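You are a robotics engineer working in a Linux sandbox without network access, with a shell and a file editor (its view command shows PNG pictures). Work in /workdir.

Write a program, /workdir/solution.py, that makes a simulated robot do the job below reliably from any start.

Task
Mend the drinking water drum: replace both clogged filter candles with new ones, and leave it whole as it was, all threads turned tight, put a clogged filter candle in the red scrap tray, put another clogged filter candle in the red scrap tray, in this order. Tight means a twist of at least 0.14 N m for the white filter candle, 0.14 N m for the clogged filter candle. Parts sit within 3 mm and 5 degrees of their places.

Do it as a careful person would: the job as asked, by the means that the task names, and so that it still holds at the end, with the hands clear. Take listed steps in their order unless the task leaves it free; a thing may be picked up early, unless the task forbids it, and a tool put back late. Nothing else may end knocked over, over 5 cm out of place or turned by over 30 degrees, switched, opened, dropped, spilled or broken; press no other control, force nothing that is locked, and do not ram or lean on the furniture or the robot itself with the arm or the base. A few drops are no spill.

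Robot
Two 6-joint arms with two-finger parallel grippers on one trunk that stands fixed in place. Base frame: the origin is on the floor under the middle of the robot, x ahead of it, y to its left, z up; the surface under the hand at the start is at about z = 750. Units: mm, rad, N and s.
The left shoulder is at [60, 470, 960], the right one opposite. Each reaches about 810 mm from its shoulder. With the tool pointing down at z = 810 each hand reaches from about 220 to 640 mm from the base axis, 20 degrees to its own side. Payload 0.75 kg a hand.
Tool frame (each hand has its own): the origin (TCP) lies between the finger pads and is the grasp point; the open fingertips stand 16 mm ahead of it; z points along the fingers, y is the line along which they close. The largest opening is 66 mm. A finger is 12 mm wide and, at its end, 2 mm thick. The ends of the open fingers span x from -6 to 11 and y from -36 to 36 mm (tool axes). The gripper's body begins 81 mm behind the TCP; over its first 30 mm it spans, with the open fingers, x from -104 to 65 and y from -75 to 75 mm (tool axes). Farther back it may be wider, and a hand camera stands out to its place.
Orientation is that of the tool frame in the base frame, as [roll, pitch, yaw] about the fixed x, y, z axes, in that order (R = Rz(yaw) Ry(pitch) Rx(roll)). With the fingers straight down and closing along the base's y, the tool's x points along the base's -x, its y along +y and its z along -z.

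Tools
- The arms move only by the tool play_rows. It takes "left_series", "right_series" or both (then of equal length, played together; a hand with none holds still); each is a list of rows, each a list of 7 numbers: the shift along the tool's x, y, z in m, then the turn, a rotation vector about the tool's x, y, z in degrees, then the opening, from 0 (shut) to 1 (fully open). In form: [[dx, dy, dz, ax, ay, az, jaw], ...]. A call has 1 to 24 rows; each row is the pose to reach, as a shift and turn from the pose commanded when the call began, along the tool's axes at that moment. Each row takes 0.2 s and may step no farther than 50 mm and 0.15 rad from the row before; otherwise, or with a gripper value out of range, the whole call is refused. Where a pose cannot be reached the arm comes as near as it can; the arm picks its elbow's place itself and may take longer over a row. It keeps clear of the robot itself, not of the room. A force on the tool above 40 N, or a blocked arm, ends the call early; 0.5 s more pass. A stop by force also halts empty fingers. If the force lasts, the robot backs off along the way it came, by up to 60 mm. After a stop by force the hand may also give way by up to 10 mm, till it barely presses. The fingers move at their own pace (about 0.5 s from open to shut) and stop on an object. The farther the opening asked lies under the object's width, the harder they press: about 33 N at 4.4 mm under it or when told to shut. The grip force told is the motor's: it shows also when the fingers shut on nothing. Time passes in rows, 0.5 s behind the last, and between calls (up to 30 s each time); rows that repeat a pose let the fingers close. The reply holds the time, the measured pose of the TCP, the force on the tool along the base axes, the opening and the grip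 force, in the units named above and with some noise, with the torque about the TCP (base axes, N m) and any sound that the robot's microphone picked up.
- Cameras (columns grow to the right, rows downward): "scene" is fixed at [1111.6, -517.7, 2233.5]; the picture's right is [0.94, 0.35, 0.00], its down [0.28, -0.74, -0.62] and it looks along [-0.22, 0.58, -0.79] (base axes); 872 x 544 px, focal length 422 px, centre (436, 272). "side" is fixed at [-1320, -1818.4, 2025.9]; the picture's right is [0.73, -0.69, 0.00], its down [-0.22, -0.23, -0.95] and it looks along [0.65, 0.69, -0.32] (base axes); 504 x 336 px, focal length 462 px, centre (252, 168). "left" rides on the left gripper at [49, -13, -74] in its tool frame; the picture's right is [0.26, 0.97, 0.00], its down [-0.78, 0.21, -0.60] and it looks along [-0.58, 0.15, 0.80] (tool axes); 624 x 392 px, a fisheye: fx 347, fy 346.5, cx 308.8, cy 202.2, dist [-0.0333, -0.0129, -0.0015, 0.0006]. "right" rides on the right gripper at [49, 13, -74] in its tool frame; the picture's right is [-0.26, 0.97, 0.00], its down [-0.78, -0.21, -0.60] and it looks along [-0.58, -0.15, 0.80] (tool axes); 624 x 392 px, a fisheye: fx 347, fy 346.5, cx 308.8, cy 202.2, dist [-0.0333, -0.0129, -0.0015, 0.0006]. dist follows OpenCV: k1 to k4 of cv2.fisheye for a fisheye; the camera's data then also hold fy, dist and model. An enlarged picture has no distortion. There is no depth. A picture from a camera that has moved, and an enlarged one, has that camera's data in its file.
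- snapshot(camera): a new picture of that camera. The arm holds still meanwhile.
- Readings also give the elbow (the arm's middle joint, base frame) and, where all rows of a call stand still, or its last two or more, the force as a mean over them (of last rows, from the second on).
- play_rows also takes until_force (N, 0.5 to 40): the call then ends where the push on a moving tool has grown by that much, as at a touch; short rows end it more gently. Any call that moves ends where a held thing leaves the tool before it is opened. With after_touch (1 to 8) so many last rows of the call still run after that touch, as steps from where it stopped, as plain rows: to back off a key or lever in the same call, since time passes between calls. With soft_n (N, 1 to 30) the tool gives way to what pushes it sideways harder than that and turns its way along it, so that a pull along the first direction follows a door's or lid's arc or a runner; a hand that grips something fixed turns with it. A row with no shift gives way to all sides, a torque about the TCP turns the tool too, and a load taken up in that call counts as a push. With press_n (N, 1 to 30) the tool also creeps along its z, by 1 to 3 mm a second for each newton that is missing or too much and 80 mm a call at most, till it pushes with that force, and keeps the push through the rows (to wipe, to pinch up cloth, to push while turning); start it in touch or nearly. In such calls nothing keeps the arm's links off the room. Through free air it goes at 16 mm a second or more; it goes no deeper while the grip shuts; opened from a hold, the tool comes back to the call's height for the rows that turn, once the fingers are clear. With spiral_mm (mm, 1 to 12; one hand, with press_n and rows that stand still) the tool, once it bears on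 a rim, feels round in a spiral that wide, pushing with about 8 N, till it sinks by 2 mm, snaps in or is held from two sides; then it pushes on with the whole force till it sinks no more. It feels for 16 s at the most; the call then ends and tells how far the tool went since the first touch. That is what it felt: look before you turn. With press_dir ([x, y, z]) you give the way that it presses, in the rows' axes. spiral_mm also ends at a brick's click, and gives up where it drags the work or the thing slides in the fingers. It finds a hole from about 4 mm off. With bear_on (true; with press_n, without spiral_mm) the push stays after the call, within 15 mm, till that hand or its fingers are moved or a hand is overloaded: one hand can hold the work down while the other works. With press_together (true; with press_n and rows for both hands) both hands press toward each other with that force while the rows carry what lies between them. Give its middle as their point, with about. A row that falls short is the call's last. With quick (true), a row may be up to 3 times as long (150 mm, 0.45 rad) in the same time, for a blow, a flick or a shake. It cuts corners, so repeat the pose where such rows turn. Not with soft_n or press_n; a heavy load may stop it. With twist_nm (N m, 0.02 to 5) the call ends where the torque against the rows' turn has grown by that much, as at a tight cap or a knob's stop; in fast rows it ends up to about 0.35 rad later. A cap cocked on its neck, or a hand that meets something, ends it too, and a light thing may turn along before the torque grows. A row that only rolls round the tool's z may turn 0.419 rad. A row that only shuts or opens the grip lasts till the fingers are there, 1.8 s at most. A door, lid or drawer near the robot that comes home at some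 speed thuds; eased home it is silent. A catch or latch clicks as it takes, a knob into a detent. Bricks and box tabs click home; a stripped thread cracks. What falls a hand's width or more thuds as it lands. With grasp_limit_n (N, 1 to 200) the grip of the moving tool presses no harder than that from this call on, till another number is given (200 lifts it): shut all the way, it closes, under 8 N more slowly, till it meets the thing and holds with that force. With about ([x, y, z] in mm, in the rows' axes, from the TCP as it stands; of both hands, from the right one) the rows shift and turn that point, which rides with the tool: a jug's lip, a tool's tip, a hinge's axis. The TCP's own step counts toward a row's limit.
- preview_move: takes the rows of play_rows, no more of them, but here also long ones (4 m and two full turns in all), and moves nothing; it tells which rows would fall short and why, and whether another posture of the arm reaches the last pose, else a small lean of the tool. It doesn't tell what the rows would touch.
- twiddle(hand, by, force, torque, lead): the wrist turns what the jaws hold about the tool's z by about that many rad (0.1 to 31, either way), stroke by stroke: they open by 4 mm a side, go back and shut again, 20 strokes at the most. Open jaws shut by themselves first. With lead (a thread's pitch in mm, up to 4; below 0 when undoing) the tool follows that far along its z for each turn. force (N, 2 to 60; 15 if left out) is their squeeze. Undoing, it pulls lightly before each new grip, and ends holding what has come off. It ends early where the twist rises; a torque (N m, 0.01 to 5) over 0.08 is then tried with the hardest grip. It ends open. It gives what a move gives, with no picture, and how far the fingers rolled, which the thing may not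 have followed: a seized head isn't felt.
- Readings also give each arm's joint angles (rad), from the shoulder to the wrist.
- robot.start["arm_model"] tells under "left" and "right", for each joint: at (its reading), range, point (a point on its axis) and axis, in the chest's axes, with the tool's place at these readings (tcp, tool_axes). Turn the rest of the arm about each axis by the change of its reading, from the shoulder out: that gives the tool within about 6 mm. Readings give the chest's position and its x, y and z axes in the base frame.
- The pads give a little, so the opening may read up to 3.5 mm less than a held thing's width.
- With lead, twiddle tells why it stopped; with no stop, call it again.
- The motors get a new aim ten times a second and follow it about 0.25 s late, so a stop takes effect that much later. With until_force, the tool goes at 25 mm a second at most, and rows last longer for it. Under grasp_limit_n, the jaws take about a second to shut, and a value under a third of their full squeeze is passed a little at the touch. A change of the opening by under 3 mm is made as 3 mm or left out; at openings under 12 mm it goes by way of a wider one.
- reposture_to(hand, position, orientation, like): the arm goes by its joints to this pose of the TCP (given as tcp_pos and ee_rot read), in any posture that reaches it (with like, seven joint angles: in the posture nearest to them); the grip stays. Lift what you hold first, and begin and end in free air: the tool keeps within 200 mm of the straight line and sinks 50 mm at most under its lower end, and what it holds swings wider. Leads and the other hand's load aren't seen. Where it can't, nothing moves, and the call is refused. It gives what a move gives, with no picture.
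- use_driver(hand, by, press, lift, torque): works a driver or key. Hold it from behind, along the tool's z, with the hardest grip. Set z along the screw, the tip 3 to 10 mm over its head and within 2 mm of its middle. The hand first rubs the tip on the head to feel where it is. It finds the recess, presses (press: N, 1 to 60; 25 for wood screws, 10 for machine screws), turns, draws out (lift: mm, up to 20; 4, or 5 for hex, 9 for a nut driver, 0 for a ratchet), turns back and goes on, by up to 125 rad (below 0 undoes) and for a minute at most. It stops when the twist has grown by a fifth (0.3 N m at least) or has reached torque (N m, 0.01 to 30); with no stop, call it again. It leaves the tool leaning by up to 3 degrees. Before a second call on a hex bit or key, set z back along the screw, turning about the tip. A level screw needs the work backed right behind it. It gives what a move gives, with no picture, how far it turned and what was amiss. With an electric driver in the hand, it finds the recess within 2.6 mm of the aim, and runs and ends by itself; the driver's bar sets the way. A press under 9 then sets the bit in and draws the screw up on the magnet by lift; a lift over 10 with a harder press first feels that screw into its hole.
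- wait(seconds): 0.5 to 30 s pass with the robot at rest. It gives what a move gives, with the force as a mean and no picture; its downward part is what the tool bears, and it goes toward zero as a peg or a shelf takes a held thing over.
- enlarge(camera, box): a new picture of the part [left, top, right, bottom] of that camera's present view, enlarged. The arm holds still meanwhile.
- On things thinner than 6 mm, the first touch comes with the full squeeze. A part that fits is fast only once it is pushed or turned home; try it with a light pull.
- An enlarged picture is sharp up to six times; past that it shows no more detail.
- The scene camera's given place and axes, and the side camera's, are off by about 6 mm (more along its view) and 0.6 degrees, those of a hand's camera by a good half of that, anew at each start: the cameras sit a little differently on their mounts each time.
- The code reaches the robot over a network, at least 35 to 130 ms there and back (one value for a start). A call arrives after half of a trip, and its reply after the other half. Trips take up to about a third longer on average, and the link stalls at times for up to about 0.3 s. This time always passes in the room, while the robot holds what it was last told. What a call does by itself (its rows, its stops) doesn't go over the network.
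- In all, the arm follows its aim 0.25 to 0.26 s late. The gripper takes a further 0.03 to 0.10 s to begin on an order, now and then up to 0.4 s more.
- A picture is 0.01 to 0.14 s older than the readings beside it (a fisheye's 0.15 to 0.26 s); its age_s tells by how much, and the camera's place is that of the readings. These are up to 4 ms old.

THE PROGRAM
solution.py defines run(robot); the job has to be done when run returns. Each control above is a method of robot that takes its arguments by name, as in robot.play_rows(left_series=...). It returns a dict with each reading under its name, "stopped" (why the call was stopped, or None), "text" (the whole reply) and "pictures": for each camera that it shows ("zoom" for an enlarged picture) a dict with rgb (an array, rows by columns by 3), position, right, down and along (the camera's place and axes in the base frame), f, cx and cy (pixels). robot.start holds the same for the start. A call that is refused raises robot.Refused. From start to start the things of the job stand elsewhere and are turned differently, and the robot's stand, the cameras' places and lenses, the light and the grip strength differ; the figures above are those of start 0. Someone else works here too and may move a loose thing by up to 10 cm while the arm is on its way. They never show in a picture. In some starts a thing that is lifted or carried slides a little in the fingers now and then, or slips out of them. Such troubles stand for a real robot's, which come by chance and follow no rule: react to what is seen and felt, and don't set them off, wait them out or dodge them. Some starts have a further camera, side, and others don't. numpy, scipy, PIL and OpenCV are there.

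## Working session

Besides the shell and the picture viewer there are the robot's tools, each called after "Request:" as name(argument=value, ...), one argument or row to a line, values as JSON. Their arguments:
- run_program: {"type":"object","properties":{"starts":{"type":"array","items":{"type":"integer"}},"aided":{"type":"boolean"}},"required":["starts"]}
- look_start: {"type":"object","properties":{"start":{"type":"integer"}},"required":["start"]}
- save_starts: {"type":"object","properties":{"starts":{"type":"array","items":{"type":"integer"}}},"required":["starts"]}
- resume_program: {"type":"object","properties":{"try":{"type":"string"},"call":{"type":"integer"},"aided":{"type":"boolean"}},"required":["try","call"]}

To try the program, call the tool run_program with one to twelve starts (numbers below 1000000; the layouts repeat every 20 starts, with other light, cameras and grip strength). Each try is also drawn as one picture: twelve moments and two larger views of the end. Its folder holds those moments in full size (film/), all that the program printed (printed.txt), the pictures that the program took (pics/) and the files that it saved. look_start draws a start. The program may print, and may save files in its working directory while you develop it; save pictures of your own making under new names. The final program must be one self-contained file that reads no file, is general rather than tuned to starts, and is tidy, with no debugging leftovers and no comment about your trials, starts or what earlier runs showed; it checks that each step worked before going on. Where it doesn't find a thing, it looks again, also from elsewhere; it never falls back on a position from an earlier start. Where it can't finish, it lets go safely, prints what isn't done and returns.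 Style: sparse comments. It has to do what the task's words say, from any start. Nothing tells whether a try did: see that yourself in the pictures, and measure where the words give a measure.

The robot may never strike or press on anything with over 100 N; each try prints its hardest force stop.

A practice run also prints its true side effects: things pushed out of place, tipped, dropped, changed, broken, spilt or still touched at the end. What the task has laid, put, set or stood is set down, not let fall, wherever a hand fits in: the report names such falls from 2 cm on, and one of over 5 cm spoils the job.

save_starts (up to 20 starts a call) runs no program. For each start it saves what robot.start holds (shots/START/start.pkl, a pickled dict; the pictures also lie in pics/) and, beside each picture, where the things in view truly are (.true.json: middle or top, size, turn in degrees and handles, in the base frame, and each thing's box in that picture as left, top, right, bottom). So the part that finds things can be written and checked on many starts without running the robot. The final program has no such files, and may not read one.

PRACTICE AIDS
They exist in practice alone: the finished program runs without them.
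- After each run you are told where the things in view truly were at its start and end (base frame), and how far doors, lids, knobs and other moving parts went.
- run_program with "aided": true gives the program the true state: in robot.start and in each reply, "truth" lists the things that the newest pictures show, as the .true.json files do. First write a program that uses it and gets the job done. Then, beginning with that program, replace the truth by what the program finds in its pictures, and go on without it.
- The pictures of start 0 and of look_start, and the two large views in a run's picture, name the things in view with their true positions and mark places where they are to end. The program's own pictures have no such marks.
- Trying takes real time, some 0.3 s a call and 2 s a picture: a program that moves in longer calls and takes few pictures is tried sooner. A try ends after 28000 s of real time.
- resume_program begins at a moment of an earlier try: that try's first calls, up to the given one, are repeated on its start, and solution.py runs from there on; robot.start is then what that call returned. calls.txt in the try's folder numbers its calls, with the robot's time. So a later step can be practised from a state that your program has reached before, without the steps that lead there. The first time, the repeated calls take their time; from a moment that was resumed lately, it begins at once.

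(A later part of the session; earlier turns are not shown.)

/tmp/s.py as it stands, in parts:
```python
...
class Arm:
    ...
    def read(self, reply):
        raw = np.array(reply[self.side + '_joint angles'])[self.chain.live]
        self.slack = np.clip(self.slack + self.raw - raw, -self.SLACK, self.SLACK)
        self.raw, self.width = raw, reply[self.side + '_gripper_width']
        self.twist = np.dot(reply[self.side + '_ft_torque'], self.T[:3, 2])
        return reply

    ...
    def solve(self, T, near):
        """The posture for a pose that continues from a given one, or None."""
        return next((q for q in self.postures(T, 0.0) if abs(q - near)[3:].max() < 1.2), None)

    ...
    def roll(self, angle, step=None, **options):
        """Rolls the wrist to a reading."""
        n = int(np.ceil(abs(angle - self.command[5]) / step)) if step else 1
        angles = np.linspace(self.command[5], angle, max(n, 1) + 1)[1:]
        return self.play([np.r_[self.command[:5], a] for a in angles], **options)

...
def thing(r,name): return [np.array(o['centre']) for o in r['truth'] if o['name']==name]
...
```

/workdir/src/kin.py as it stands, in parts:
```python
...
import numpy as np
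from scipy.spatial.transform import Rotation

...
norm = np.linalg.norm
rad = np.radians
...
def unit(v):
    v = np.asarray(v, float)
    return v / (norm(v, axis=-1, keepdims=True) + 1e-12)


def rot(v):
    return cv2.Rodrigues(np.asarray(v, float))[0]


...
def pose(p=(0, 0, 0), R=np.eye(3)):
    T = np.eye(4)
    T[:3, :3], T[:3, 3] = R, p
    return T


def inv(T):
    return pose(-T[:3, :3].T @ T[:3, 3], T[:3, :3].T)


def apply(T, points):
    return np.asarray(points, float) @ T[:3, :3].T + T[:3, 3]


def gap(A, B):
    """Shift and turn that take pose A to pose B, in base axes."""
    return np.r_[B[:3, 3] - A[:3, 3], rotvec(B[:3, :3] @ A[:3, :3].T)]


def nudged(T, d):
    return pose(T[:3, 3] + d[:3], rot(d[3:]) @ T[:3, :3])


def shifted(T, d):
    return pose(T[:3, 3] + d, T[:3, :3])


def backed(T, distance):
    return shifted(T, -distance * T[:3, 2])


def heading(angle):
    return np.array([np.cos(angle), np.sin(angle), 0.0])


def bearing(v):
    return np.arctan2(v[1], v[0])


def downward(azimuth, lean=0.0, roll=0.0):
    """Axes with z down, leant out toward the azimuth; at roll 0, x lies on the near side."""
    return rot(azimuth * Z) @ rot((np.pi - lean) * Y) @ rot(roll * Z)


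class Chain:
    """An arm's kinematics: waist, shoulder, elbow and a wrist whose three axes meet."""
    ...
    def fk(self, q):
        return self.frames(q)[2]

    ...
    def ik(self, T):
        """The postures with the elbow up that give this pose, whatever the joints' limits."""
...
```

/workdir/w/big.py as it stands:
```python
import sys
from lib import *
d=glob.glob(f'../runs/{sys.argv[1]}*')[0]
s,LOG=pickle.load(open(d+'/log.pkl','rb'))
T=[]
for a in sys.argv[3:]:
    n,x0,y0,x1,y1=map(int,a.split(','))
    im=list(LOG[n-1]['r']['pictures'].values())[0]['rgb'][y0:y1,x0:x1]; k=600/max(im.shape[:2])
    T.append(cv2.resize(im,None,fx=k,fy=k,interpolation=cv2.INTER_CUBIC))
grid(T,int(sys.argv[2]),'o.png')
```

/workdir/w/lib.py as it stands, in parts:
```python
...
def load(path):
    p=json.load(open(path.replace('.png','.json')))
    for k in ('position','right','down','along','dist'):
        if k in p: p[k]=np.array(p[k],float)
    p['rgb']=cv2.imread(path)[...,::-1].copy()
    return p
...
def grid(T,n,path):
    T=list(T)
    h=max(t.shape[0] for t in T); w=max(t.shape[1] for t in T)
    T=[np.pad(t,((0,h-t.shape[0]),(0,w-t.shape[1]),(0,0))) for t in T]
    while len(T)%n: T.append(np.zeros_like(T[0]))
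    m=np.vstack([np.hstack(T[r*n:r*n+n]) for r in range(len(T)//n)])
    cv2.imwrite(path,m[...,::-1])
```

View /workdir/start0/pics/000_scene.png

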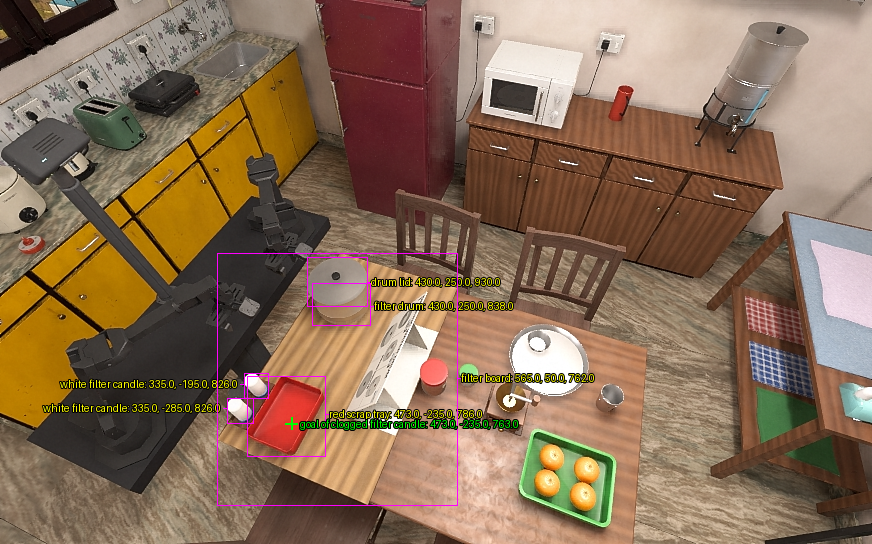

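View /workdir/w/o1.png

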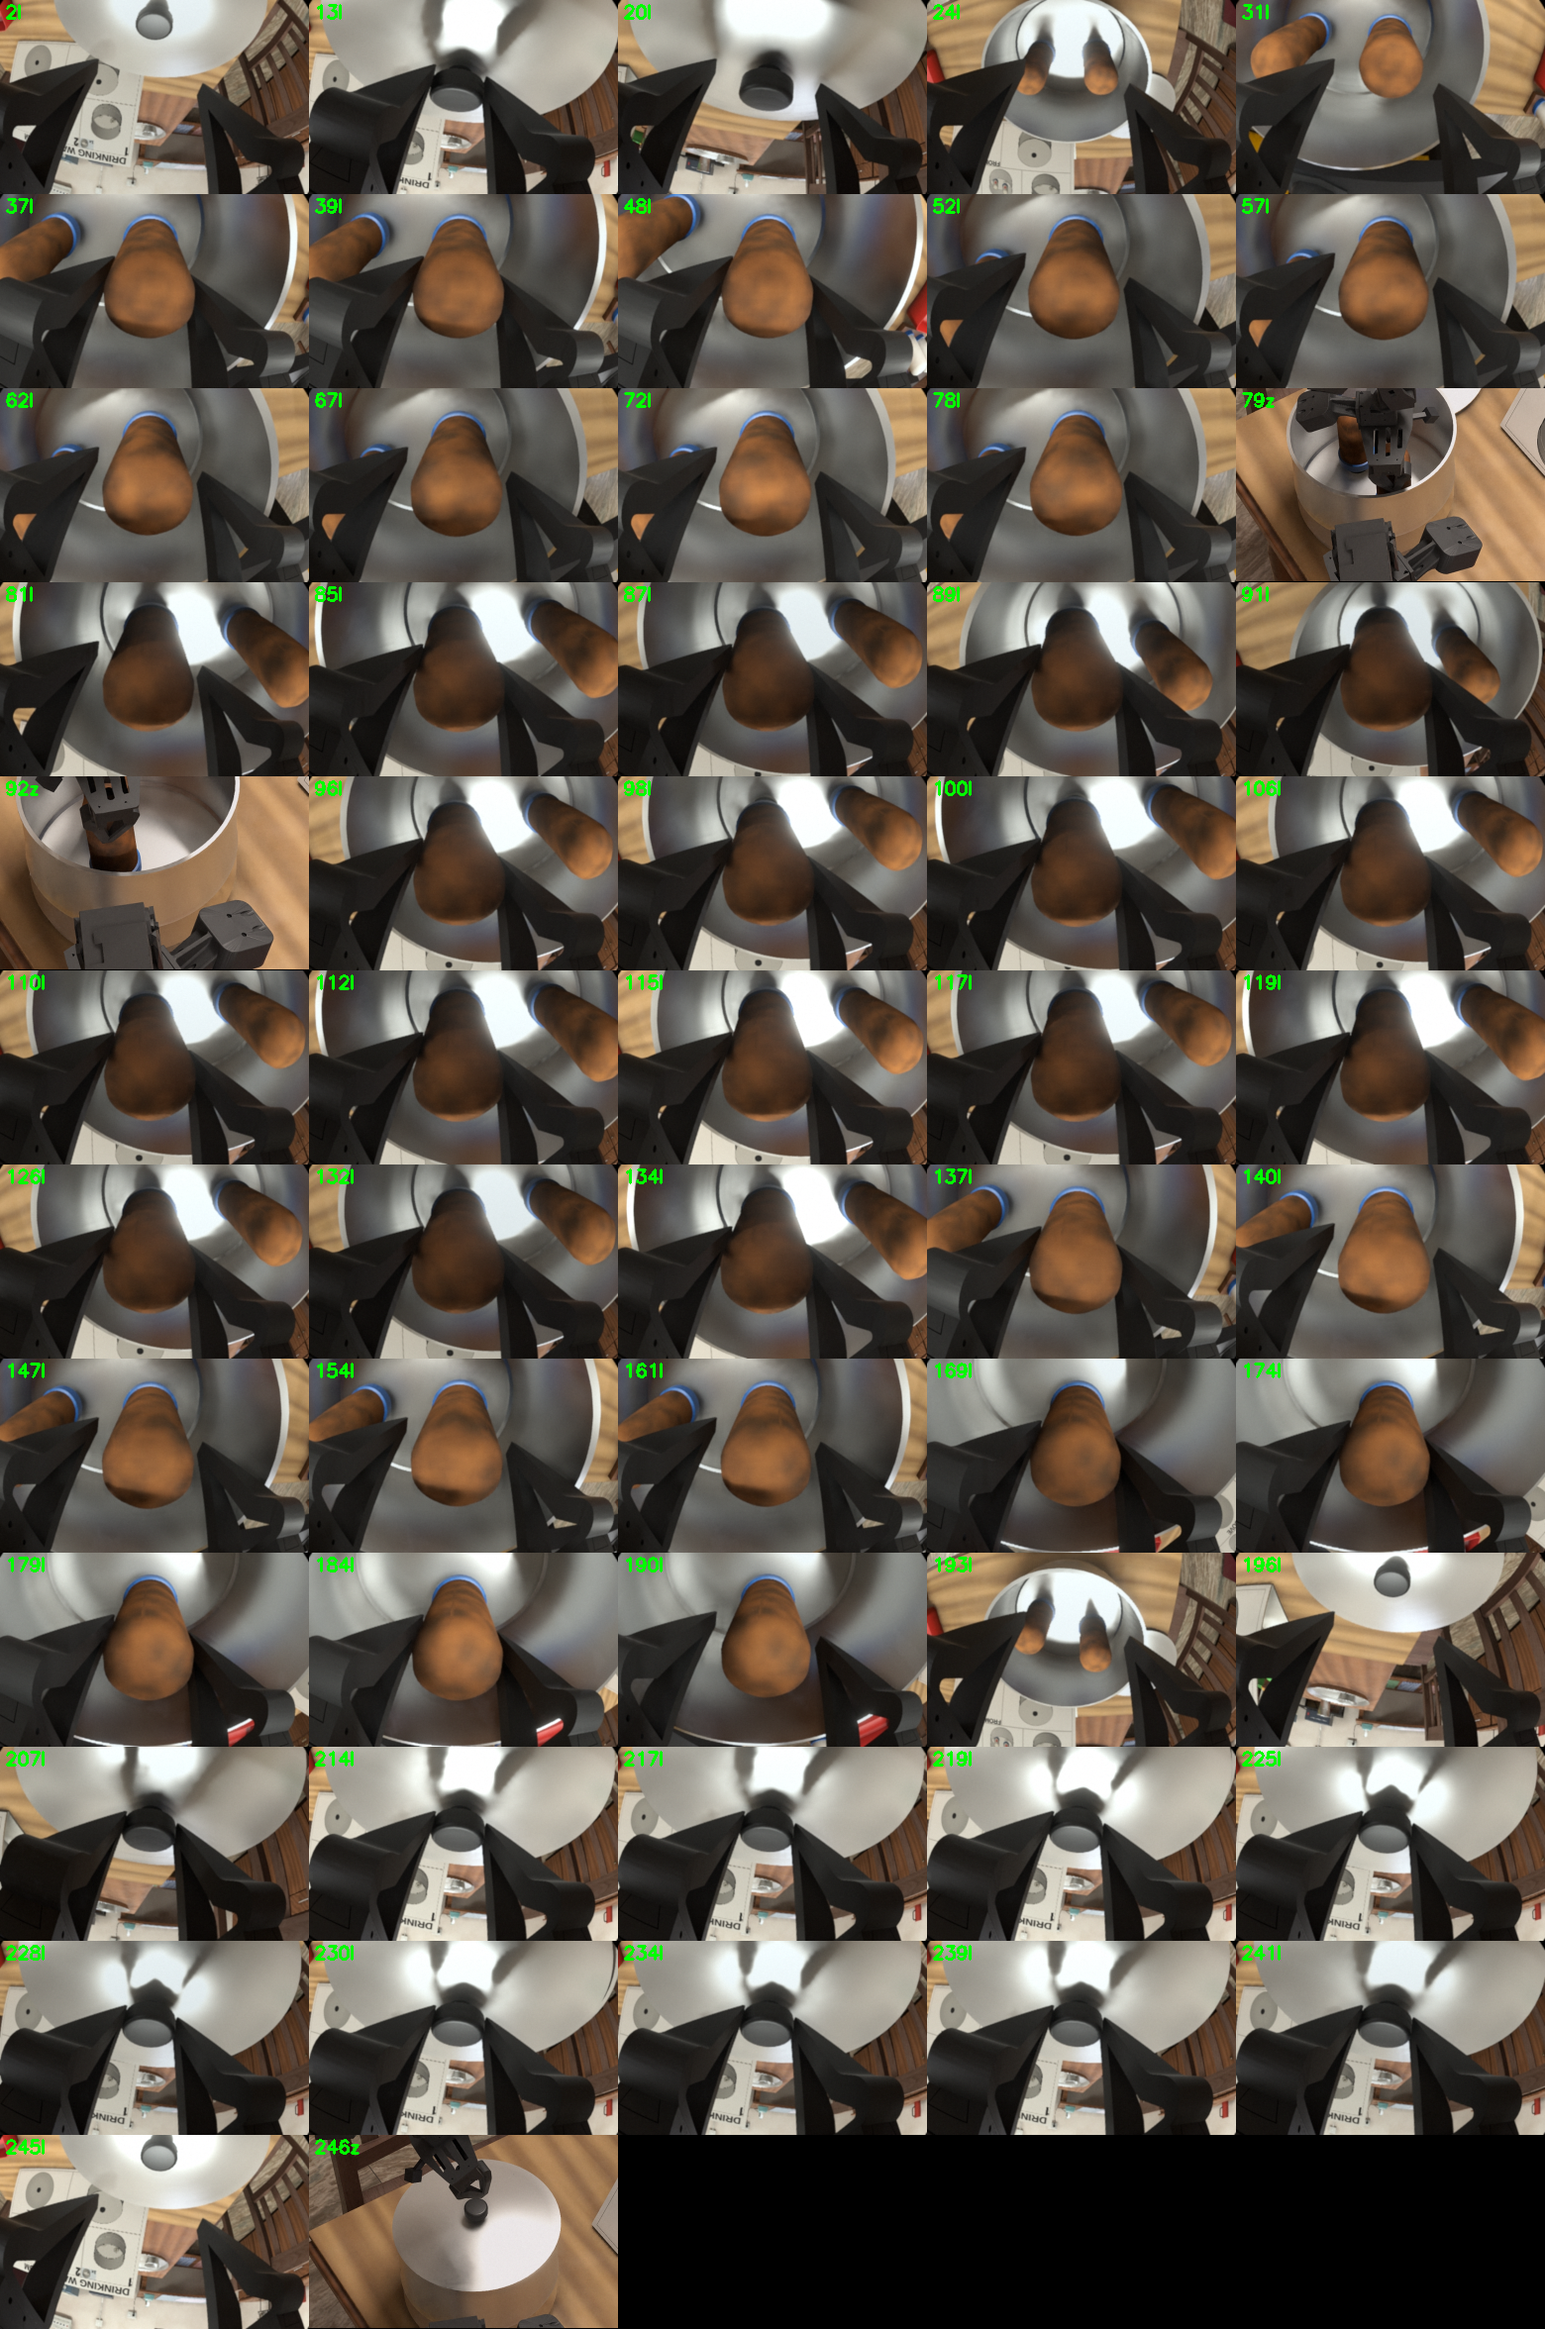

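View /workdir/w/o.png

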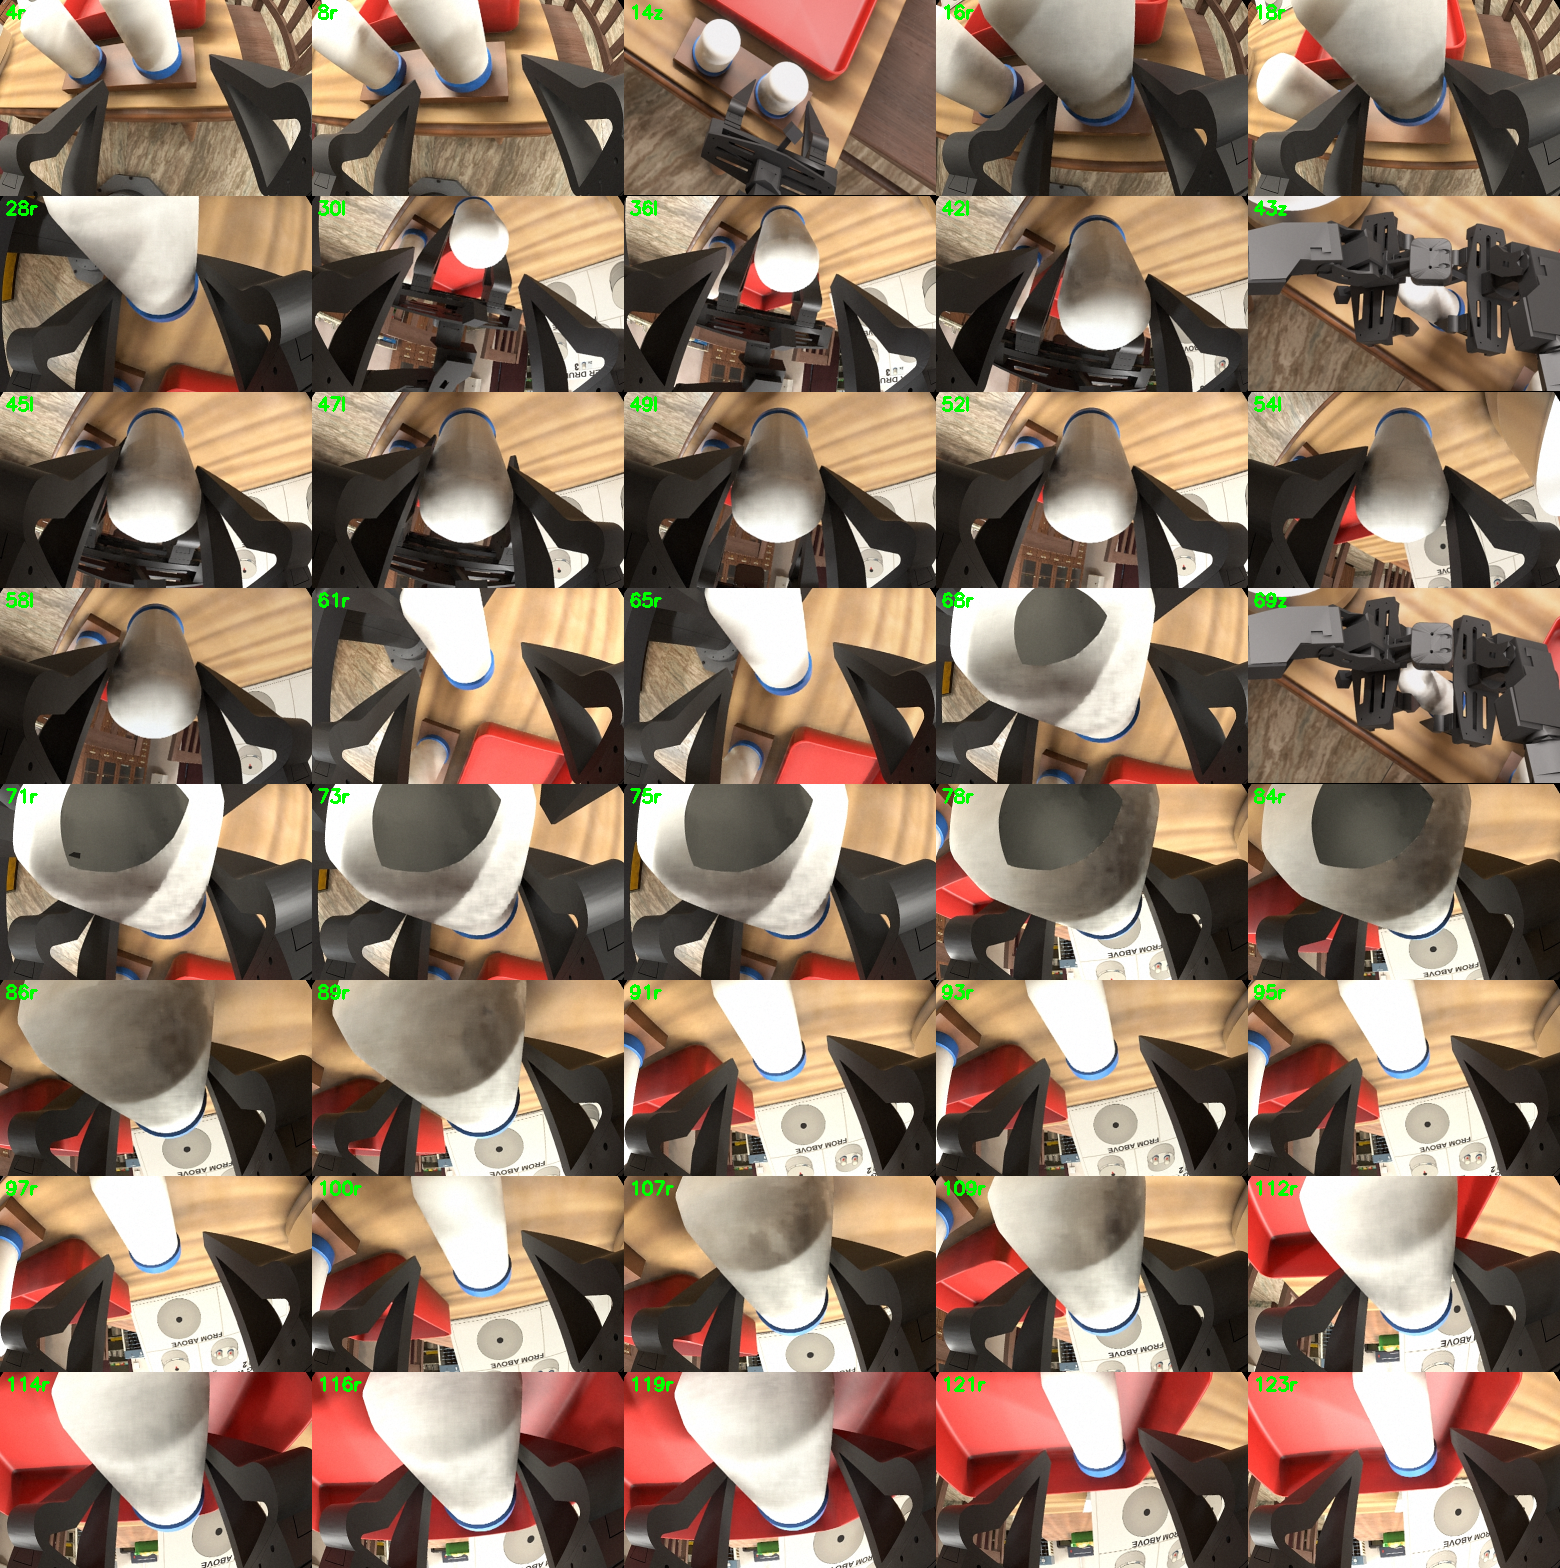

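```bash
cd /workdir/w && cat > t10.py <<'E'
import sys; sys.path.insert(0,'../src')
from kin import *
from lib import *
np.set_printoptions(precision=4,suppress=True,linewidth=200)
s,LOG=pickle.load(open('../runs/011_start2/log.pkl','rb'))
p=s['pictures']['left']; print({k:v for k,v in p.items() if k!='rgb'})
print({k:v for k,v in s['pictures']['scene'].items() if k!='rgb'})
def camT(p): return pose(p['position'],np.c_[p['right'],p['down'],p['along']])
for side in ('left','right'):
    c=Chain(s,side); q=np.array(s[side+'_joint angles'])[c.live]
    T=pose(s[side+'_tcp_pos'],Rotation.from_euler('xyz',s[side+'_ee_rot']).as_matrix())
    print(gap(c.fk(q),T)); print(inv(T)@camT(s['pictures'][side]))
    for e in LOG[::9]:
        r=e['r']
        if side+'_tcp_pos' in r:
            T=pose(r[side+'_tcp_pos'],Rotation.from_euler('xyz',r[side+'_ee_rot']).as_matrix()); q=np.array(r[side+'_joint angles'])[c.live]
            print(e['n'],gap(c.fk(q),T), min(c.ik(T),key=lambda a:abs(a-q).max())-q)
print(LOG[3]['r'].keys(),LOG[3]['r']['text'],LOG[3]['r']['truth'][:3])
E
python t10.py; python big.py 011_start2 3 4,0,0,624,392 30,0,0,624,392 49,0,0,624,392 91,0,0,624,392 114,0,0,624,392 14,0,0,900,900
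```

```text
{'position': array([ 307.7,  205.2, 1132.5]), 'right': array([-0.2561,  0.9666,  0.0078]), 'down': array([0.781 , 0.2021, 0.591 ]), 'along': array([ 0.5697,  0.1574, -0.8067]), 'f': 347.0, 'cx': 308.8, 'cy': 202.2, 'fy': 346.5, 'dist': array([-0.0333, -0.0129, -0.0015,  0.0006]), 'model': 'fisheye', 'age_s': 0.215}
{'position': array([ 128.2, -164.4, 2162.4]), 'right': array([ 0.5442, -0.8389,  0.    ]), 'down': array([-0.6903, -0.4478, -0.5683]), 'along': array([ 0.4768,  0.3093, -0.8228]), 'f': 304.3, 'cx': 436.0, 'cy': 272.0, 'age_s': 0.115}
[ 0.0472 -0.1618  0.0339 -0.0014 -0.0005  0.0004]
[[  0.2567  -0.7755  -0.5768  49.4668]
 [  0.9665   0.2065   0.1524 -13.0358]
 [  0.0009  -0.5967   0.8026 -74.8454]
 [  0.       0.       0.       1.    ]]
1 [-0.0416 -0.0283 -0.1318 -0.0015 -0.0012  0.0016] [ 0.0007 -0.0015  0.0024 -0.0009 -0.0026  0.0025]
10 [ 0.1687 -0.0007 -0.2388 -0.0014  0.0003  0.0007] [-0.0011 -0.0003  0.0013  0.0013 -0.0015  0.0005]
19 [-0.1505 -0.3631 -0.197  -0.0023 -0.0004 -0.0013] [-0.0003 -0.0013  0.0023  0.0024 -0.0025 -0.0001]
37 [-0.0986  0.1389 -0.8739  0.0011  0.0005  0.0027] [ 0.0006  0.001   0.001  -0.003  -0.001   0.005 ]
46 [-0.366  -0.0553 -0.2422 -0.0002  0.0021 -0.0003] [-0.      0.0002  0.0001  0.0026  0.0008 -0.0014]
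55 [ 0.74    0.075  -0.3488 -0.0016 -0.0008  0.0022] [-0.0009  0.0009  0.0003 -0.0002 -0.003   0.0012]
64 [0.3671 0.6538 0.2413 0.0003 0.0007 0.0017] [-0.0011 -0.0011  0.0009 -0.      0.0008  0.0008]
82 [-0.077  -0.1194 -0.1544 -0.0014  0.0002  0.0004] [-0.0001 -0.0006  0.0013  0.0009 -0.0011  0.001 ]
118 [-0.2344 -0.1676  0.0259 -0.002  -0.0006  0.0012] [ 0.0011 -0.0013  0.0015 -0.0004 -0.0016  0.0028]
[ 0.1158  0.0638  0.2208  0.0002 -0.0012 -0.0006]
[[ -0.2547  -0.7765  -0.5765  48.8779]
 [  0.967   -0.2035  -0.1532  12.6882]
 [  0.0017  -0.5964   0.8026 -73.9951]
 [  0.       0.       0.       1.    ]]
1 [-0.0621 -0.1471 -0.3732 -0.0016 -0.0002 -0.0006] [ 0.0004  0.0003  0.0009 -0.0009  0.0001  0.0009]
10 [-0.4154  0.5338 -0.307  -0.0001  0.0018  0.0012] [ 0.0016  0.0002 -0.0003  0.0009 -0.0018 -0.0003]
19 [-0.1631  0.5126  0.3859  0.0008 -0.0013  0.0008] [ 0.0013 -0.0005  0.     -0.001   0.0005  0.0016]
37 [-0.2448 -0.021   0.1807 -0.0002 -0.0011  0.0006] [ 0.0005 -0.0015  0.0021 -0.0006 -0.0011 -0.0006]
46 [-0.4555  0.7455  0.192   0.0001 -0.0009  0.0005] [ 0.0017 -0.0002 -0.0004 -0.0005 -0.0008  0.001 ]
55 [-0.2855  0.0246 -0.0531  0.002  -0.0004 -0.0001] [-0.0004 -0.0017  0.002   0.0014 -0.0017  0.0005]
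64 [-0.1515  0.0472 -0.1257  0.0007  0.0008 -0.0016] [-0.     -0.0008  0.0024  0.0012 -0.0018  0.0004]
82 [-0.086  -0.0494 -0.5995 -0.0012  0.0004 -0.0006] [ 0.0003  0.0015 -0.0009 -0.0005  0.001   0.0008]
118 [ 0.2468 -0.0332  0.0878  0.0004 -0.0024  0.0007] [-0.0001 -0.0003  0.0012 -0.0016 -0.0032  0.0005]
dict_keys(['stopped', 'text', 'taken', 'truth', 'pictures']) taken [{'name': 'drum lid', 'centre': [530.0, 250.0, 930.0], 'size': [226.0, 226.0, 43.0], 'yaw': -90.0, 'tilt': 0, 'foot_top_z': [909.0, 952.0]}, {'name': 'white filter candle', 'centre': [435.0, -195.0, 826.0], 'size': [52.0, 52.0, 127.0], 'yaw': -90.0, 'tilt': 0, 'foot_top_z': [763.0, 890.0]}, {'name': 'white filter candle', 'centre': [435.0, -285.0, 826.0], 'size': [52.0, 52.0, 127.0], 'yaw': -90.0, 'tilt': 0, 'foot_top_z': [763.0, 890.0]}]
```

View /workdir/w/o.png

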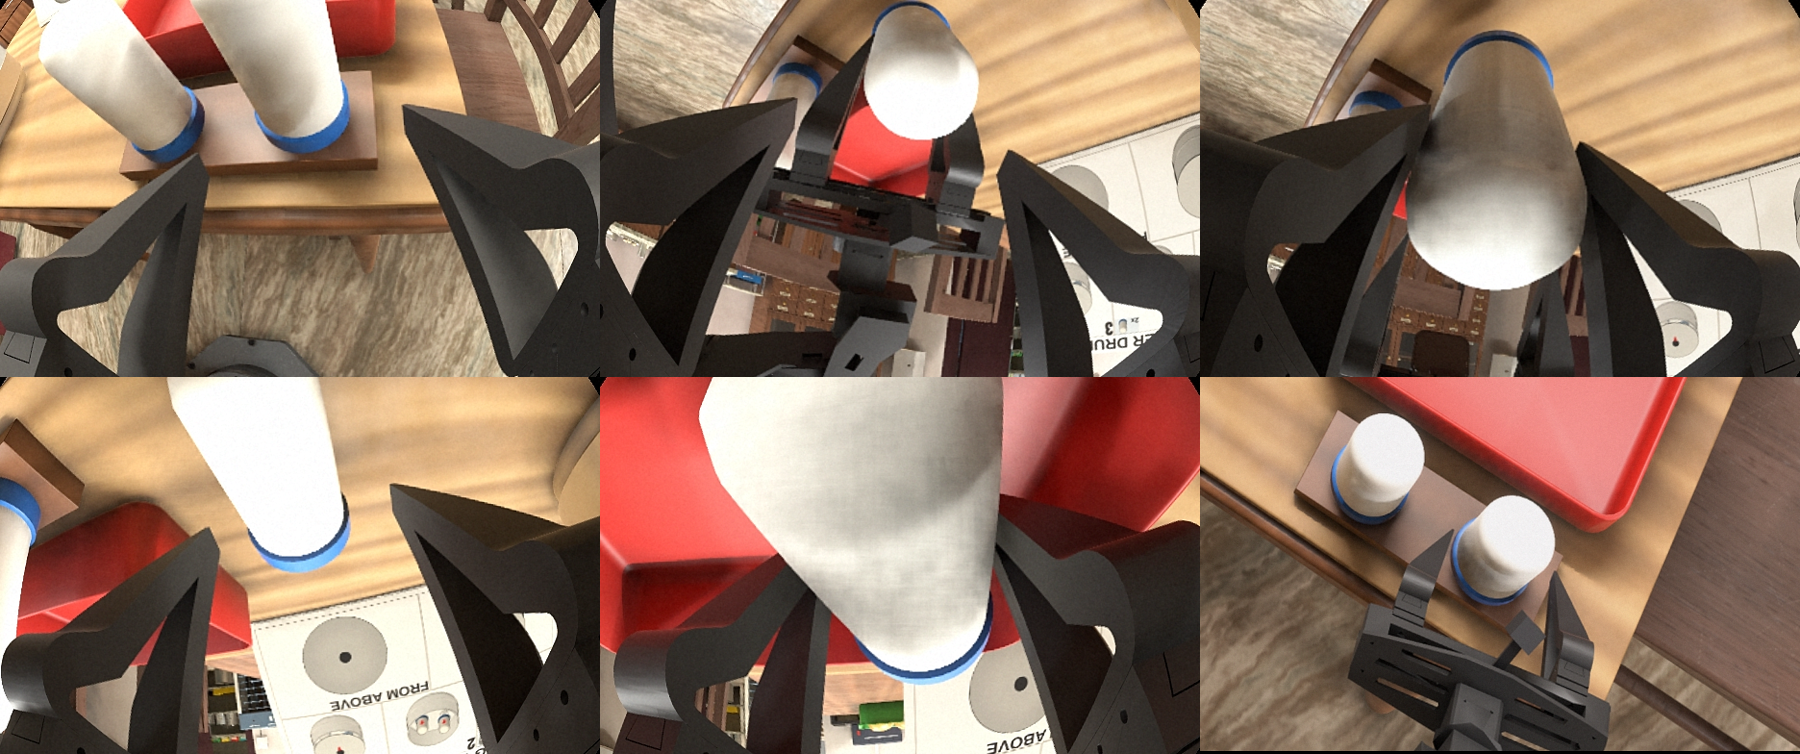

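```bash
cd /workdir && cp src/room.py old/room_v1.py && cat > src/things.py <<'E'


BOARD = 759.0
PLAIN, BLUE, RED = range(3)


def box_distance(points, low, high):
    d = np.maximum(low - points, points - high)
    return norm(np.maximum(d, 0), axis=1) + np.minimum(d.max(1), 0)


def stroke(points, along, outward, tint):
    """Rows of an outline: a point, the step to the next one, the way outward and the tint inside."""
    return np.c_[points, np.broadcast_to(along, points.shape), np.broadcast_to(outward, points.shape),
                 np.full(len(points), tint)]


def moved(T, outline):
    R = T[:3, :3].T
    return np.c_[apply(T, outline[:, :3]), outline[:, 3:6] @ R, outline[:, 6:9] @ R, outline[:, 9]]


def ring(z, r, tint=PLAIN, slope=(0, 1)):
    angles = np.linspace(0, 2 * np.pi, 240, endpoint=False)
    out = np.c_[np.cos(angles), np.sin(angles), 0 * angles]
    return stroke(r * out + z * Z, np.cross(Z, out) * r * angles[1], slope[0] * Z + slope[1] * out, tint)


def turned(profile, eye, tint=PLAIN):
    """The outline of a convex turned body with these corners (z, radius), as seen from the eye."""
    corners = np.array([(profile[0][0], 0), *profile, (profile[-1][0], 0)], float)
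    normals = unit(np.diff(corners, axis=0)[:, ::-1] * (-1, 1))
    parts = []
    for k, ((z, r), end) in enumerate(zip(corners[1:-1], corners[2:])):
        rim = ring(z, r, tint, normals[k] + normals[k + 1])
        before, after = (np.sum(ring(z, r, tint, n)[:, 6:9] * (eye - rim[:, :3]), axis=1) > 0 for n in normals[k:k + 2])
        parts.append(rim[before != after])
        nz, nr = normals[k + 1]
        cosine = (r * nr - nz * (eye[2] - z)) / (nr * norm(eye[:2]) + 1e-9)
        for sign in (1, -1) * int(abs(cosine) < 1):
            out = heading(bearing(eye) + sign * np.arccos(cosine))
            line = np.linspace(r * out + z * Z, end[1] * out + end[0] * Z, int(norm(end - (z, r))) + 2)
            parts.append(stroke(line[1:], line[1] - line[0], nr * out + nz * Z, tint))
    return np.vstack(parts)


def behind(points, eye, low, high, radius):
    """Which points an upright cylinder hides."""
    d = eye - points
    a, b = np.sort(np.clip((np.array([[low], [high]]) - points[:, 2]) / (d[:, 2] + 1e-9), 0, 1), axis=0)
    t = np.clip(-np.sum(points[:, :2] * d[:, :2], axis=1) / (np.sum(d[:, :2] ** 2, axis=1) + 1e-9), a, b)
    return (b > a) & (norm(points[:, :2] + t[:, None] * d[:, :2], axis=1) < radius)


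class Thing:
    """Its methods work in its own frame T."""

    def __init__(self, T):
        self.T = T

    @property
    def p(self):
        return self.T[:3, 3]

    def outline(self, eye):
        return np.zeros((0, 10))

    def hides(self, points, eye):
        return np.zeros(len(points), bool)


class Block(Thing):
    def __init__(self, T, low, high):
        self.T, self.low, self.high = T, low, high

    def distance(self, points):
        return box_distance(points, self.low, self.high)


class Candle(Thing):
    """Its frame lies on its top, with z toward the stem."""

    name = 'filter candle'
    LENGTH, RADIUS, MIDDLE = 127.0, 23.3, np.array([0, 0, 60.0])
    BODY = [(0, 19.0), (6.0, 23.3), (103, 23.3)]
    COLLAR = [(103, 26.0), (115, 26.0)]
    BALLS = (24, 24), (50, 24), (75, 24), (100, 25), (119, 8)

    def __init__(self, T, new):
        self.T, self.new = T, new

    def distance(self, points):
        return box_distance(np.c_[norm(points[:, :2], axis=1), points[:, 2]], (-30, 0), (26, self.LENGTH))

    def hides(self, points, eye):
        return behind(points, eye, 4, 103, self.RADIUS - 0.5) | behind(points, eye, 103.5, 114.5, 25.5)

    def outline(self, eye):
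        body, foot = turned(self.BODY, eye), ring(*self.BODY[-1], BLUE, (-1, -0.01))
        return np.vstack([body[body[:, 2] < 102], foot, turned(self.COLLAR, eye, BLUE)])


class Round(Thing):
    """Its frame lies on the middle of its foot."""

    def distance(self, points):
        return box_distance(np.c_[norm(points[:, :2], axis=1), points[:, 2]], (-200, -200), (self.RADIUS, self.HEIGHT))


class Lid(Round):
    name = 'lid'
    RADIUS, HEIGHT, EDGE, MIDDLE = 113.0, 43.0, 10.0, np.array([0, 0, 10.0])
    KNOB = [(31.0, 15.5), (43.0, 15.5)]

    def hides(self, points, eye):
        return behind(points, eye, 0, self.EDGE - 1, self.RADIUS - 2) | behind(points, eye, 9, 20, 60)

    def outline(self, eye):
        return np.vstack([ring(self.EDGE, self.RADIUS), turned(self.KNOB, eye)])


class Drum(Round):
    name = 'drum'
    RADIUS, HEIGHT, EDGE, MIDDLE = 111.5, 158.0, 158.0, np.array([0, 0, 158.0])
    BORE = 108.0

    def __init__(self, T):
        self.T, self.candles = T, [None, None]

    @staticmethod
    def seat(k):
        """The pose of a candle that is screwed home."""
        return pose((100 * k - 50, 0, 153.5), downward(0))

    def hides(self, points, eye):
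        d = eye - points
        mouth = points + d * ((self.HEIGHT - points[:, 2]) / d[:, 2])[:, None]
        inside = norm(points[:, :2], axis=1) < self.BORE - 1
        hidden = np.where(inside, (points[:, 2] < self.HEIGHT) & (norm(mouth[:, :2], axis=1) > self.BORE - 1),
                          behind(points, eye, 0, self.HEIGHT - 0.5, self.RADIUS))
        for k, candle in enumerate(self.candles):
            if candle:
                back = inv(self.seat(k))
                hidden |= candle.hides(apply(back, points), apply(back, eye))
        return hidden

    def outline(self, eye):
        parts = [moved(self.seat(k), c.outline(apply(inv(self.seat(k)), eye))) for k, c in enumerate(self.candles) if c]
        return np.vstack([ring(self.HEIGHT, self.RADIUS), ring(self.HEIGHT, self.BORE)] + parts)


class Tray(Thing):
    name = 'red scrap tray'
    HALF, HEIGHT, FLOOR, MIDDLE = np.array([85.0, 110.0]), 55.0, 4.0, np.array([0, 0, 55.0])

    def distance(self, points):
        wall = abs(box_distance(points[:, :2], 3 - self.HALF, self.HALF - 3)) - 3
        return box_distance(np.c_[wall, points[:, 2]], (-200, -200), (0, self.HEIGHT))

    def outline(self, eye):
        parts = []
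        for out in (X, Y, -X, -Y):
            along = np.cross(Z, out)
            half = abs(along[:2]) @ self.HALF - 22
            line = out * np.r_[self.HALF, 0] + self.HEIGHT * Z + np.arange(-half, half)[:, None] * along
            parts.append(stroke(line, along, out, RED))
        return np.vstack(parts)
E
cat > src/vision.py <<'E'


class View:
    """A picture, the place that it was taken from, and what is in the way."""

    def __init__(self, picture, T, screens=(), others=()):
        self.lens, self.T, self.others = picture, T, others
        self.rgb = cv2.GaussianBlur(picture['rgb'].astype(np.float32), (0, 0), 0.9)
        self.open = np.pad(np.ones(np.subtract(self.rgb.shape[:2], 8), np.uint8), 4)
        for points in screens:
            cv2.fillConvexPoly(self.open, cv2.convexHull(self.pixels(points).astype(np.int32)), 0)

    @property
    def eye(self):
        return self.T[:3, 3]

    def bend(self, angle):
        """How far from the picture's centre a ray falls, in focal lengths."""
        if self.lens.get('model') != 'fisheye':
            return np.tan(np.minimum(angle, 1.5))
        return angle * np.polyval([*self.lens['dist'][::-1], 1], np.minimum(angle, 1.3) ** 2)

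    def pixels(self, points):
        p, lens = apply(inv(self.T), points), self.lens
        r = norm(p[..., :2], axis=-1, keepdims=True) + 1e-9
        spot = p[..., :2] / r * self.bend(np.arctan2(r, p[..., 2:]))
        return spot * (lens['f'], lens.get('fy', lens['f'])) + (lens['cx'], lens['cy'])

    def rays(self, pixels):
        lens, angles = self.lens, np.linspace(0, 1.3, 200)
        spot = (np.asarray(pixels, float) - (lens['cx'], lens['cy'])) / (lens['f'], lens.get('fy', lens['f']))
        angle = np.interp(norm(spot, axis=-1, keepdims=True), self.bend(angles), angles)
        return np.concatenate([unit(spot) * np.sin(angle), np.cos(angle)], axis=-1) @ self.T[:3, :3].T

    def sample(self, points):
        """The colours at a grid of points, and which of them are in sight."""
        at = self.pixels(points).astype(np.float32)
        return (cv2.remap(self.rgb, at, None, cv2.INTER_LINEAR, borderMode=cv2.BORDER_REPLICATE),
                cv2.remap(self.open, at, None, cv2.INTER_NEAREST) > 0)

    def outline(self, thing, T):
        """Evenly spread points of a thing's outline in sight, a pixel's step outward at each, and the tints."""
        eye = apply(inv(T), self.eye)
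        rows = thing.outline(eye)
        rows = moved(T, rows[~thing.hides(rows[:, :3], eye)])
        for other in self.others:
            if other is not thing:
                back = inv(other.T)
                rows = rows[~other.hides(apply(back, rows[:, :3]), apply(back, self.eye))]
        ray = rows[:, :3] - self.eye
        pixel = norm(ray, axis=1, keepdims=True) / self.lens['f']
        across = np.cross(rows[:, 3:6], unit(ray)) / pixel
        keep = np.diff(np.floor(np.cumsum(norm(across, axis=1)) / 5), prepend=0) > 0
        keep &= self.sample(np.r_[rows[:, :3], [self.eye]][None])[1][0, :-1]
        across = unit(across) * np.sign(np.sum(across * rows[:, 6:9], axis=1, keepdims=True)) * pixel
        return rows[keep, :3], across[keep], rows[keep, 9]

    def edges(self, points, steps, tints, reach):
        """How clear an edge there is at each pixel across an outline, and its exact place."""
        s = np.arange(-reach - 3, reach + 4)
        aside = unit(np.cross(steps, points - self.eye)) * norm(steps, axis=1, keepdims=True)
        lines = points[:, None] + s[:, None] * steps[:, None]
        (a, _), (b, seen), (c, _) = (self.sample(lines + k * aside[:, None]) for k in (-1.5, 0, 1.5))
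        line = (a + b + c) / 3
        slope = norm(line[:, 4:-2] - line[:, 2:-4], axis=2)
        skew = norm(a - c, axis=2)[:, 3:-3] * 2 / 3
        contrast = np.maximum(slope - skew, 0) / (line[:, 3:-3].mean(2) + 70)
        clear = contrast ** 2 / (contrast ** 2 + 0.06 ** 2) * seen[:, 3:-3]
        for tint in (BLUE, RED):
            shade = tinted(line, tint)
            rise = np.maximum(shade[:, 1:-5], shade[:, :-6]) - np.minimum(shade[:, 5:-1], shade[:, 6:])
            clear[tints == tint] *= np.clip(rise * 1.5, 0, 1)[tints == tint]
        before, after = np.roll(slope, 1, axis=1), np.roll(slope, -1, axis=1)
        clear[(slope <= before) | (slope < after)] = 0
        clear[:, [0, -1]] = 0
        return clear, s[3:-3] + np.clip((before - after) / (2 * (before + after - 2 * slope) - 1e-6), -0.5, 0.5)

    def match(self, thing, T, spread):
        """Fits a thing's outline near a pose; the columns of spread are its likely errors."""
        middle = pose(thing.MIDDLE)
        prior, x, fit = T @ middle, np.zeros(spread.shape[1]), Fit(self, T)
        for widths in ((5, 3, 2, 1.3), (3, 2, 1.3), (1.3, 1)):
            points, steps, tints = self.outline(thing, fit.T)
            if len(points) < 12:
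                return Fit(self, T)
            normals = steps / np.sum(steps ** 2, axis=1, keepdims=True)
            J = np.c_[normals, np.cross(points - apply(fit.T, thing.MIDDLE), normals)]
            A, rows = J @ spread, np.arange(len(points))
            reach = int(np.clip(3 * norm(A, axis=1).max(), 10, 70)) if widths[0] == 5 else 12
            clear, place = self.edges(points, steps, tints, reach)
            tries = np.random.default_rng(0).normal(size=(2000 if widths[0] == 5 else 1, len(x))) * 1.3
            tries[0] = 0
            for width in widths:
                mass, pull = (gaussian_filter1d(v, width, mode='constant') * width * 2.5 for v in (clear, clear * place))
                for _ in range(3):
                    at = np.clip(np.rint(tries @ A.T).astype(int) + reach, 0, 2 * reach)
                    score = np.minimum(mass[rows, at], 1).sum(1) - np.sum((x + tries) ** 2, axis=1)
                    best = np.argsort(-score)[:60]
                    m, p = mass[rows, at[best]] + 1e-9, pull[rows, at[best]]
                    weight = m / (m + 0.3) / 2
                    H = (A.T * weight[:, None]) @ A + np.eye(len(x))
                    tries = np.linalg.solve(H, ((weight * p / m) @ A - x)[..., None])[..., 0]
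            x = x + tries[0]
            fit = Fit(self, nudged(prior, spread @ x) @ inv(middle), J.T * weight[0] @ J, np.minimum(m[0] * 1.2, 1), tints)
            fit.points = points
        return fit


class Fit:
    def __init__(self, view, T, information=np.zeros((6, 6)), hits=np.zeros(0), tints=np.zeros(0)):
        self.view, self.T, self.information, self.hits, self.tints = view, T, information, hits, tints
        self.support = hits.sum() / (len(hits) + 8)


def tinted(rgb, tint):
    """How surely colours are blue or red, from 0 to 1."""
    r, g, b = np.moveaxis(np.log(rgb + 25), -1, 0)
    if tint == BLUE:
        return np.clip((b - r - 0.15) / 0.3, 0, 1)
    return np.clip((r - g - 1.5 * np.maximum(g - b, 0) - 0.15) / 0.3, 0, 1)


def loose(shift, turn, lift=None, spin=None):
    """A spread of so many mm and degrees; along and about the upright they may differ."""
    return np.diag([shift, shift, shift if lift is None else lift, *rad([turn, turn, turn if spin is None else spin])])
E
sed -i 's/^from scipy.spatial.transform import Rotation/from scipy.ndimage import gaussian_filter1d\nfrom scipy.spatial.transform import Rotation/' src/kin.py
cat > w/v.py <<'E'
import sys,time
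from lib import *
for f in ('kin','things','vision'): exec(open(f'/workdir/src/{f}.py').read())
np.set_printoptions(precision=2,suppress=True,linewidth=200)
def camT(p): return pose(p['position'],Rotation.from_matrix(np.c_[p['right'],p['down'],p['along']]).as_matrix())
def fingers(width):
    h=width/2
    P=np.array([(6,0,17),(-6,0,17),(6,3,17),(-6,3,17),(14,34,-25),(18,45,-50),(-16,0,-60),(20,0,-60),(20,60,-70),(-16,0,-81)],float)
    return [(P+[0,h,0])*[1,s,1] for s in (1,-1)]
KNOWN={8:dict(left=([2.32,.79,-1.24,-5.19,1.01,.1],(2.37,.49,.1)),right=([1.53,1.01,-.79,-4.44,.21,.88],(-3.64,1.15,-1.65))),
2:dict(left=([-1.57,.68,-1.09,3.17,1.41,2.76],(-3.42,.52,-.29)),right=([.24,1.2,-2.85,-1.48,3.61,-.33],(-2.22,-.45,1.42)))}
class Run:
    def __init__(s,name):
        s.start,s.LOG=pickle.load(open(f'/workdir/runs/{name}/log.pkl','rb')); s.k=int(name.split('start')[1])
        s.c={k:Chain(s.start,k) for k in ('left','right')}
        s.M={k:inv(c.fk(np.array(s.start[k+'_joint angles'])[c.live]))@camT(s.start['pictures'][k]) for k,c in s.c.items()}
    def view(s,n,others=()):
        e=s.LOG[n-1]; side=e['kw']['camera']; p=e['r']['pictures'][side]; a=e['arms'][side]; c=s.c[side]
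        raw=min(c.ik(camT(p)@inv(s.M[side])),key=lambda q:abs(q-a['raw']).max())
        T=c.fk(raw+a['slack']+rad(KNOWN[s.k][side][0])); v=View(p,T@shifted(s.M[side],KNOWN[s.k][side][1]),[apply(T,f) for f in fingers(a['width'])],others)
        v.tool=T; v.truth=e['r']['truth']; v.n=n; v.arm=a; v.raw=raw; return v
def show(v,fits,sc=1,txt=''):
    im=v.lens['rgb'].copy(); im[v.open==0]=(im[v.open==0]*0.7+[0,0,50]).astype(np.uint8)
    im=cv2.resize(im,None,fx=sc,fy=sc,interpolation=cv2.INTER_CUBIC if sc>1 else cv2.INTER_AREA)
    for f in fits:
        if not len(f.hits): continue
        for u,h in zip(v.pixels(f.points),f.hits): cv2.circle(im,tuple(np.rint(((u+.5)*sc-.5)*16).astype(int)),int(16*max(1,sc*.8)),(0,255,0) if h>.5 else (255,0,255),-1,cv2.LINE_AA,4)
    cv2.putText(im,f"{getattr(v,'n','')} "+' '.join(f'{f.support:.2f}' for f in fits)+txt,(5,18),0,0.55,(255,255,0),2); return im
def cen(v,name): return [np.array(o['centre']) for o in v.truth if name in o['name']]
E
cat > w/t11.py <<'E'
from v import *
r=Run('011_start2'); T=[]
for n in (4,8,16,18,30,36,49,54,61,91,100,114):
    v=r.view(n); cs=cen(v,'white'); c=min(cs,key=lambda c:norm(c-v.tool[:3,3]))
    z=-Z if n<20 else v.tool[:3,2] if n<58 else (v.tool[:3,:3]@rot(-rad(60)*Y))[:,2]
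    x=unit(np.cross(z,[.3,.9,.1])); C=backed(pose(c,np.c_[x,np.cross(z,x),z]),63.5)
    t=time.time(); f=v.match(Candle(C,True),C,loose(5,4))
    print(n,round(time.time()-t,2),round(f.support,2),len(f.hits),apply(f.T,63.5*Z)-c,f.T[:3,2]-z); T.append(show(v,[f]))
grid(T,3,'o.png')
E
cd w; python t11.py
```

```text
4 0.11 0.81 113 [10.85  5.77  8.19] [0.06 0.01 0.  ]
8 0.07 0.85 133 [11.18  7.7  10.62] [0.06 0.03 0.  ]
16 0.08 0.79 151 [11.4   3.82  6.25] [0.06 0.04 0.  ]
18 0.08 0.77 152 [10.07  6.57  9.4 ] [0.05 0.04 0.  ]
30 0.06 0.6 72 [0.69 0.57 1.25] [ 0.02  0.02 -0.  ]
36 0.07 0.58 94 [ 5.23 -0.37 -2.52] [-0.01  0.01 -0.01]
49 0.09 0.63 128 [ 2.17 -4.32 -4.48] [-0.01  0.02 -0.01]
54 0.07 0.56 128 [ 0.42 -3.77 -4.89] [-0.01  0.02 -0.  ]
61 0.09 0.82 135 [-0.32 -1.5  -1.47] [-0.05  0.04 -0.03]
91 0.06 0.74 136 [5.7  0.78 4.96] [-0.   -0.02  0.03]
100 0.09 0.72 156 [1.85 4.38 3.58] [ 0.   -0.01  0.12]
114 0.09 0.75 148 [2.33 5.06 1.47] [ 0.02 -0.04  0.11]
```

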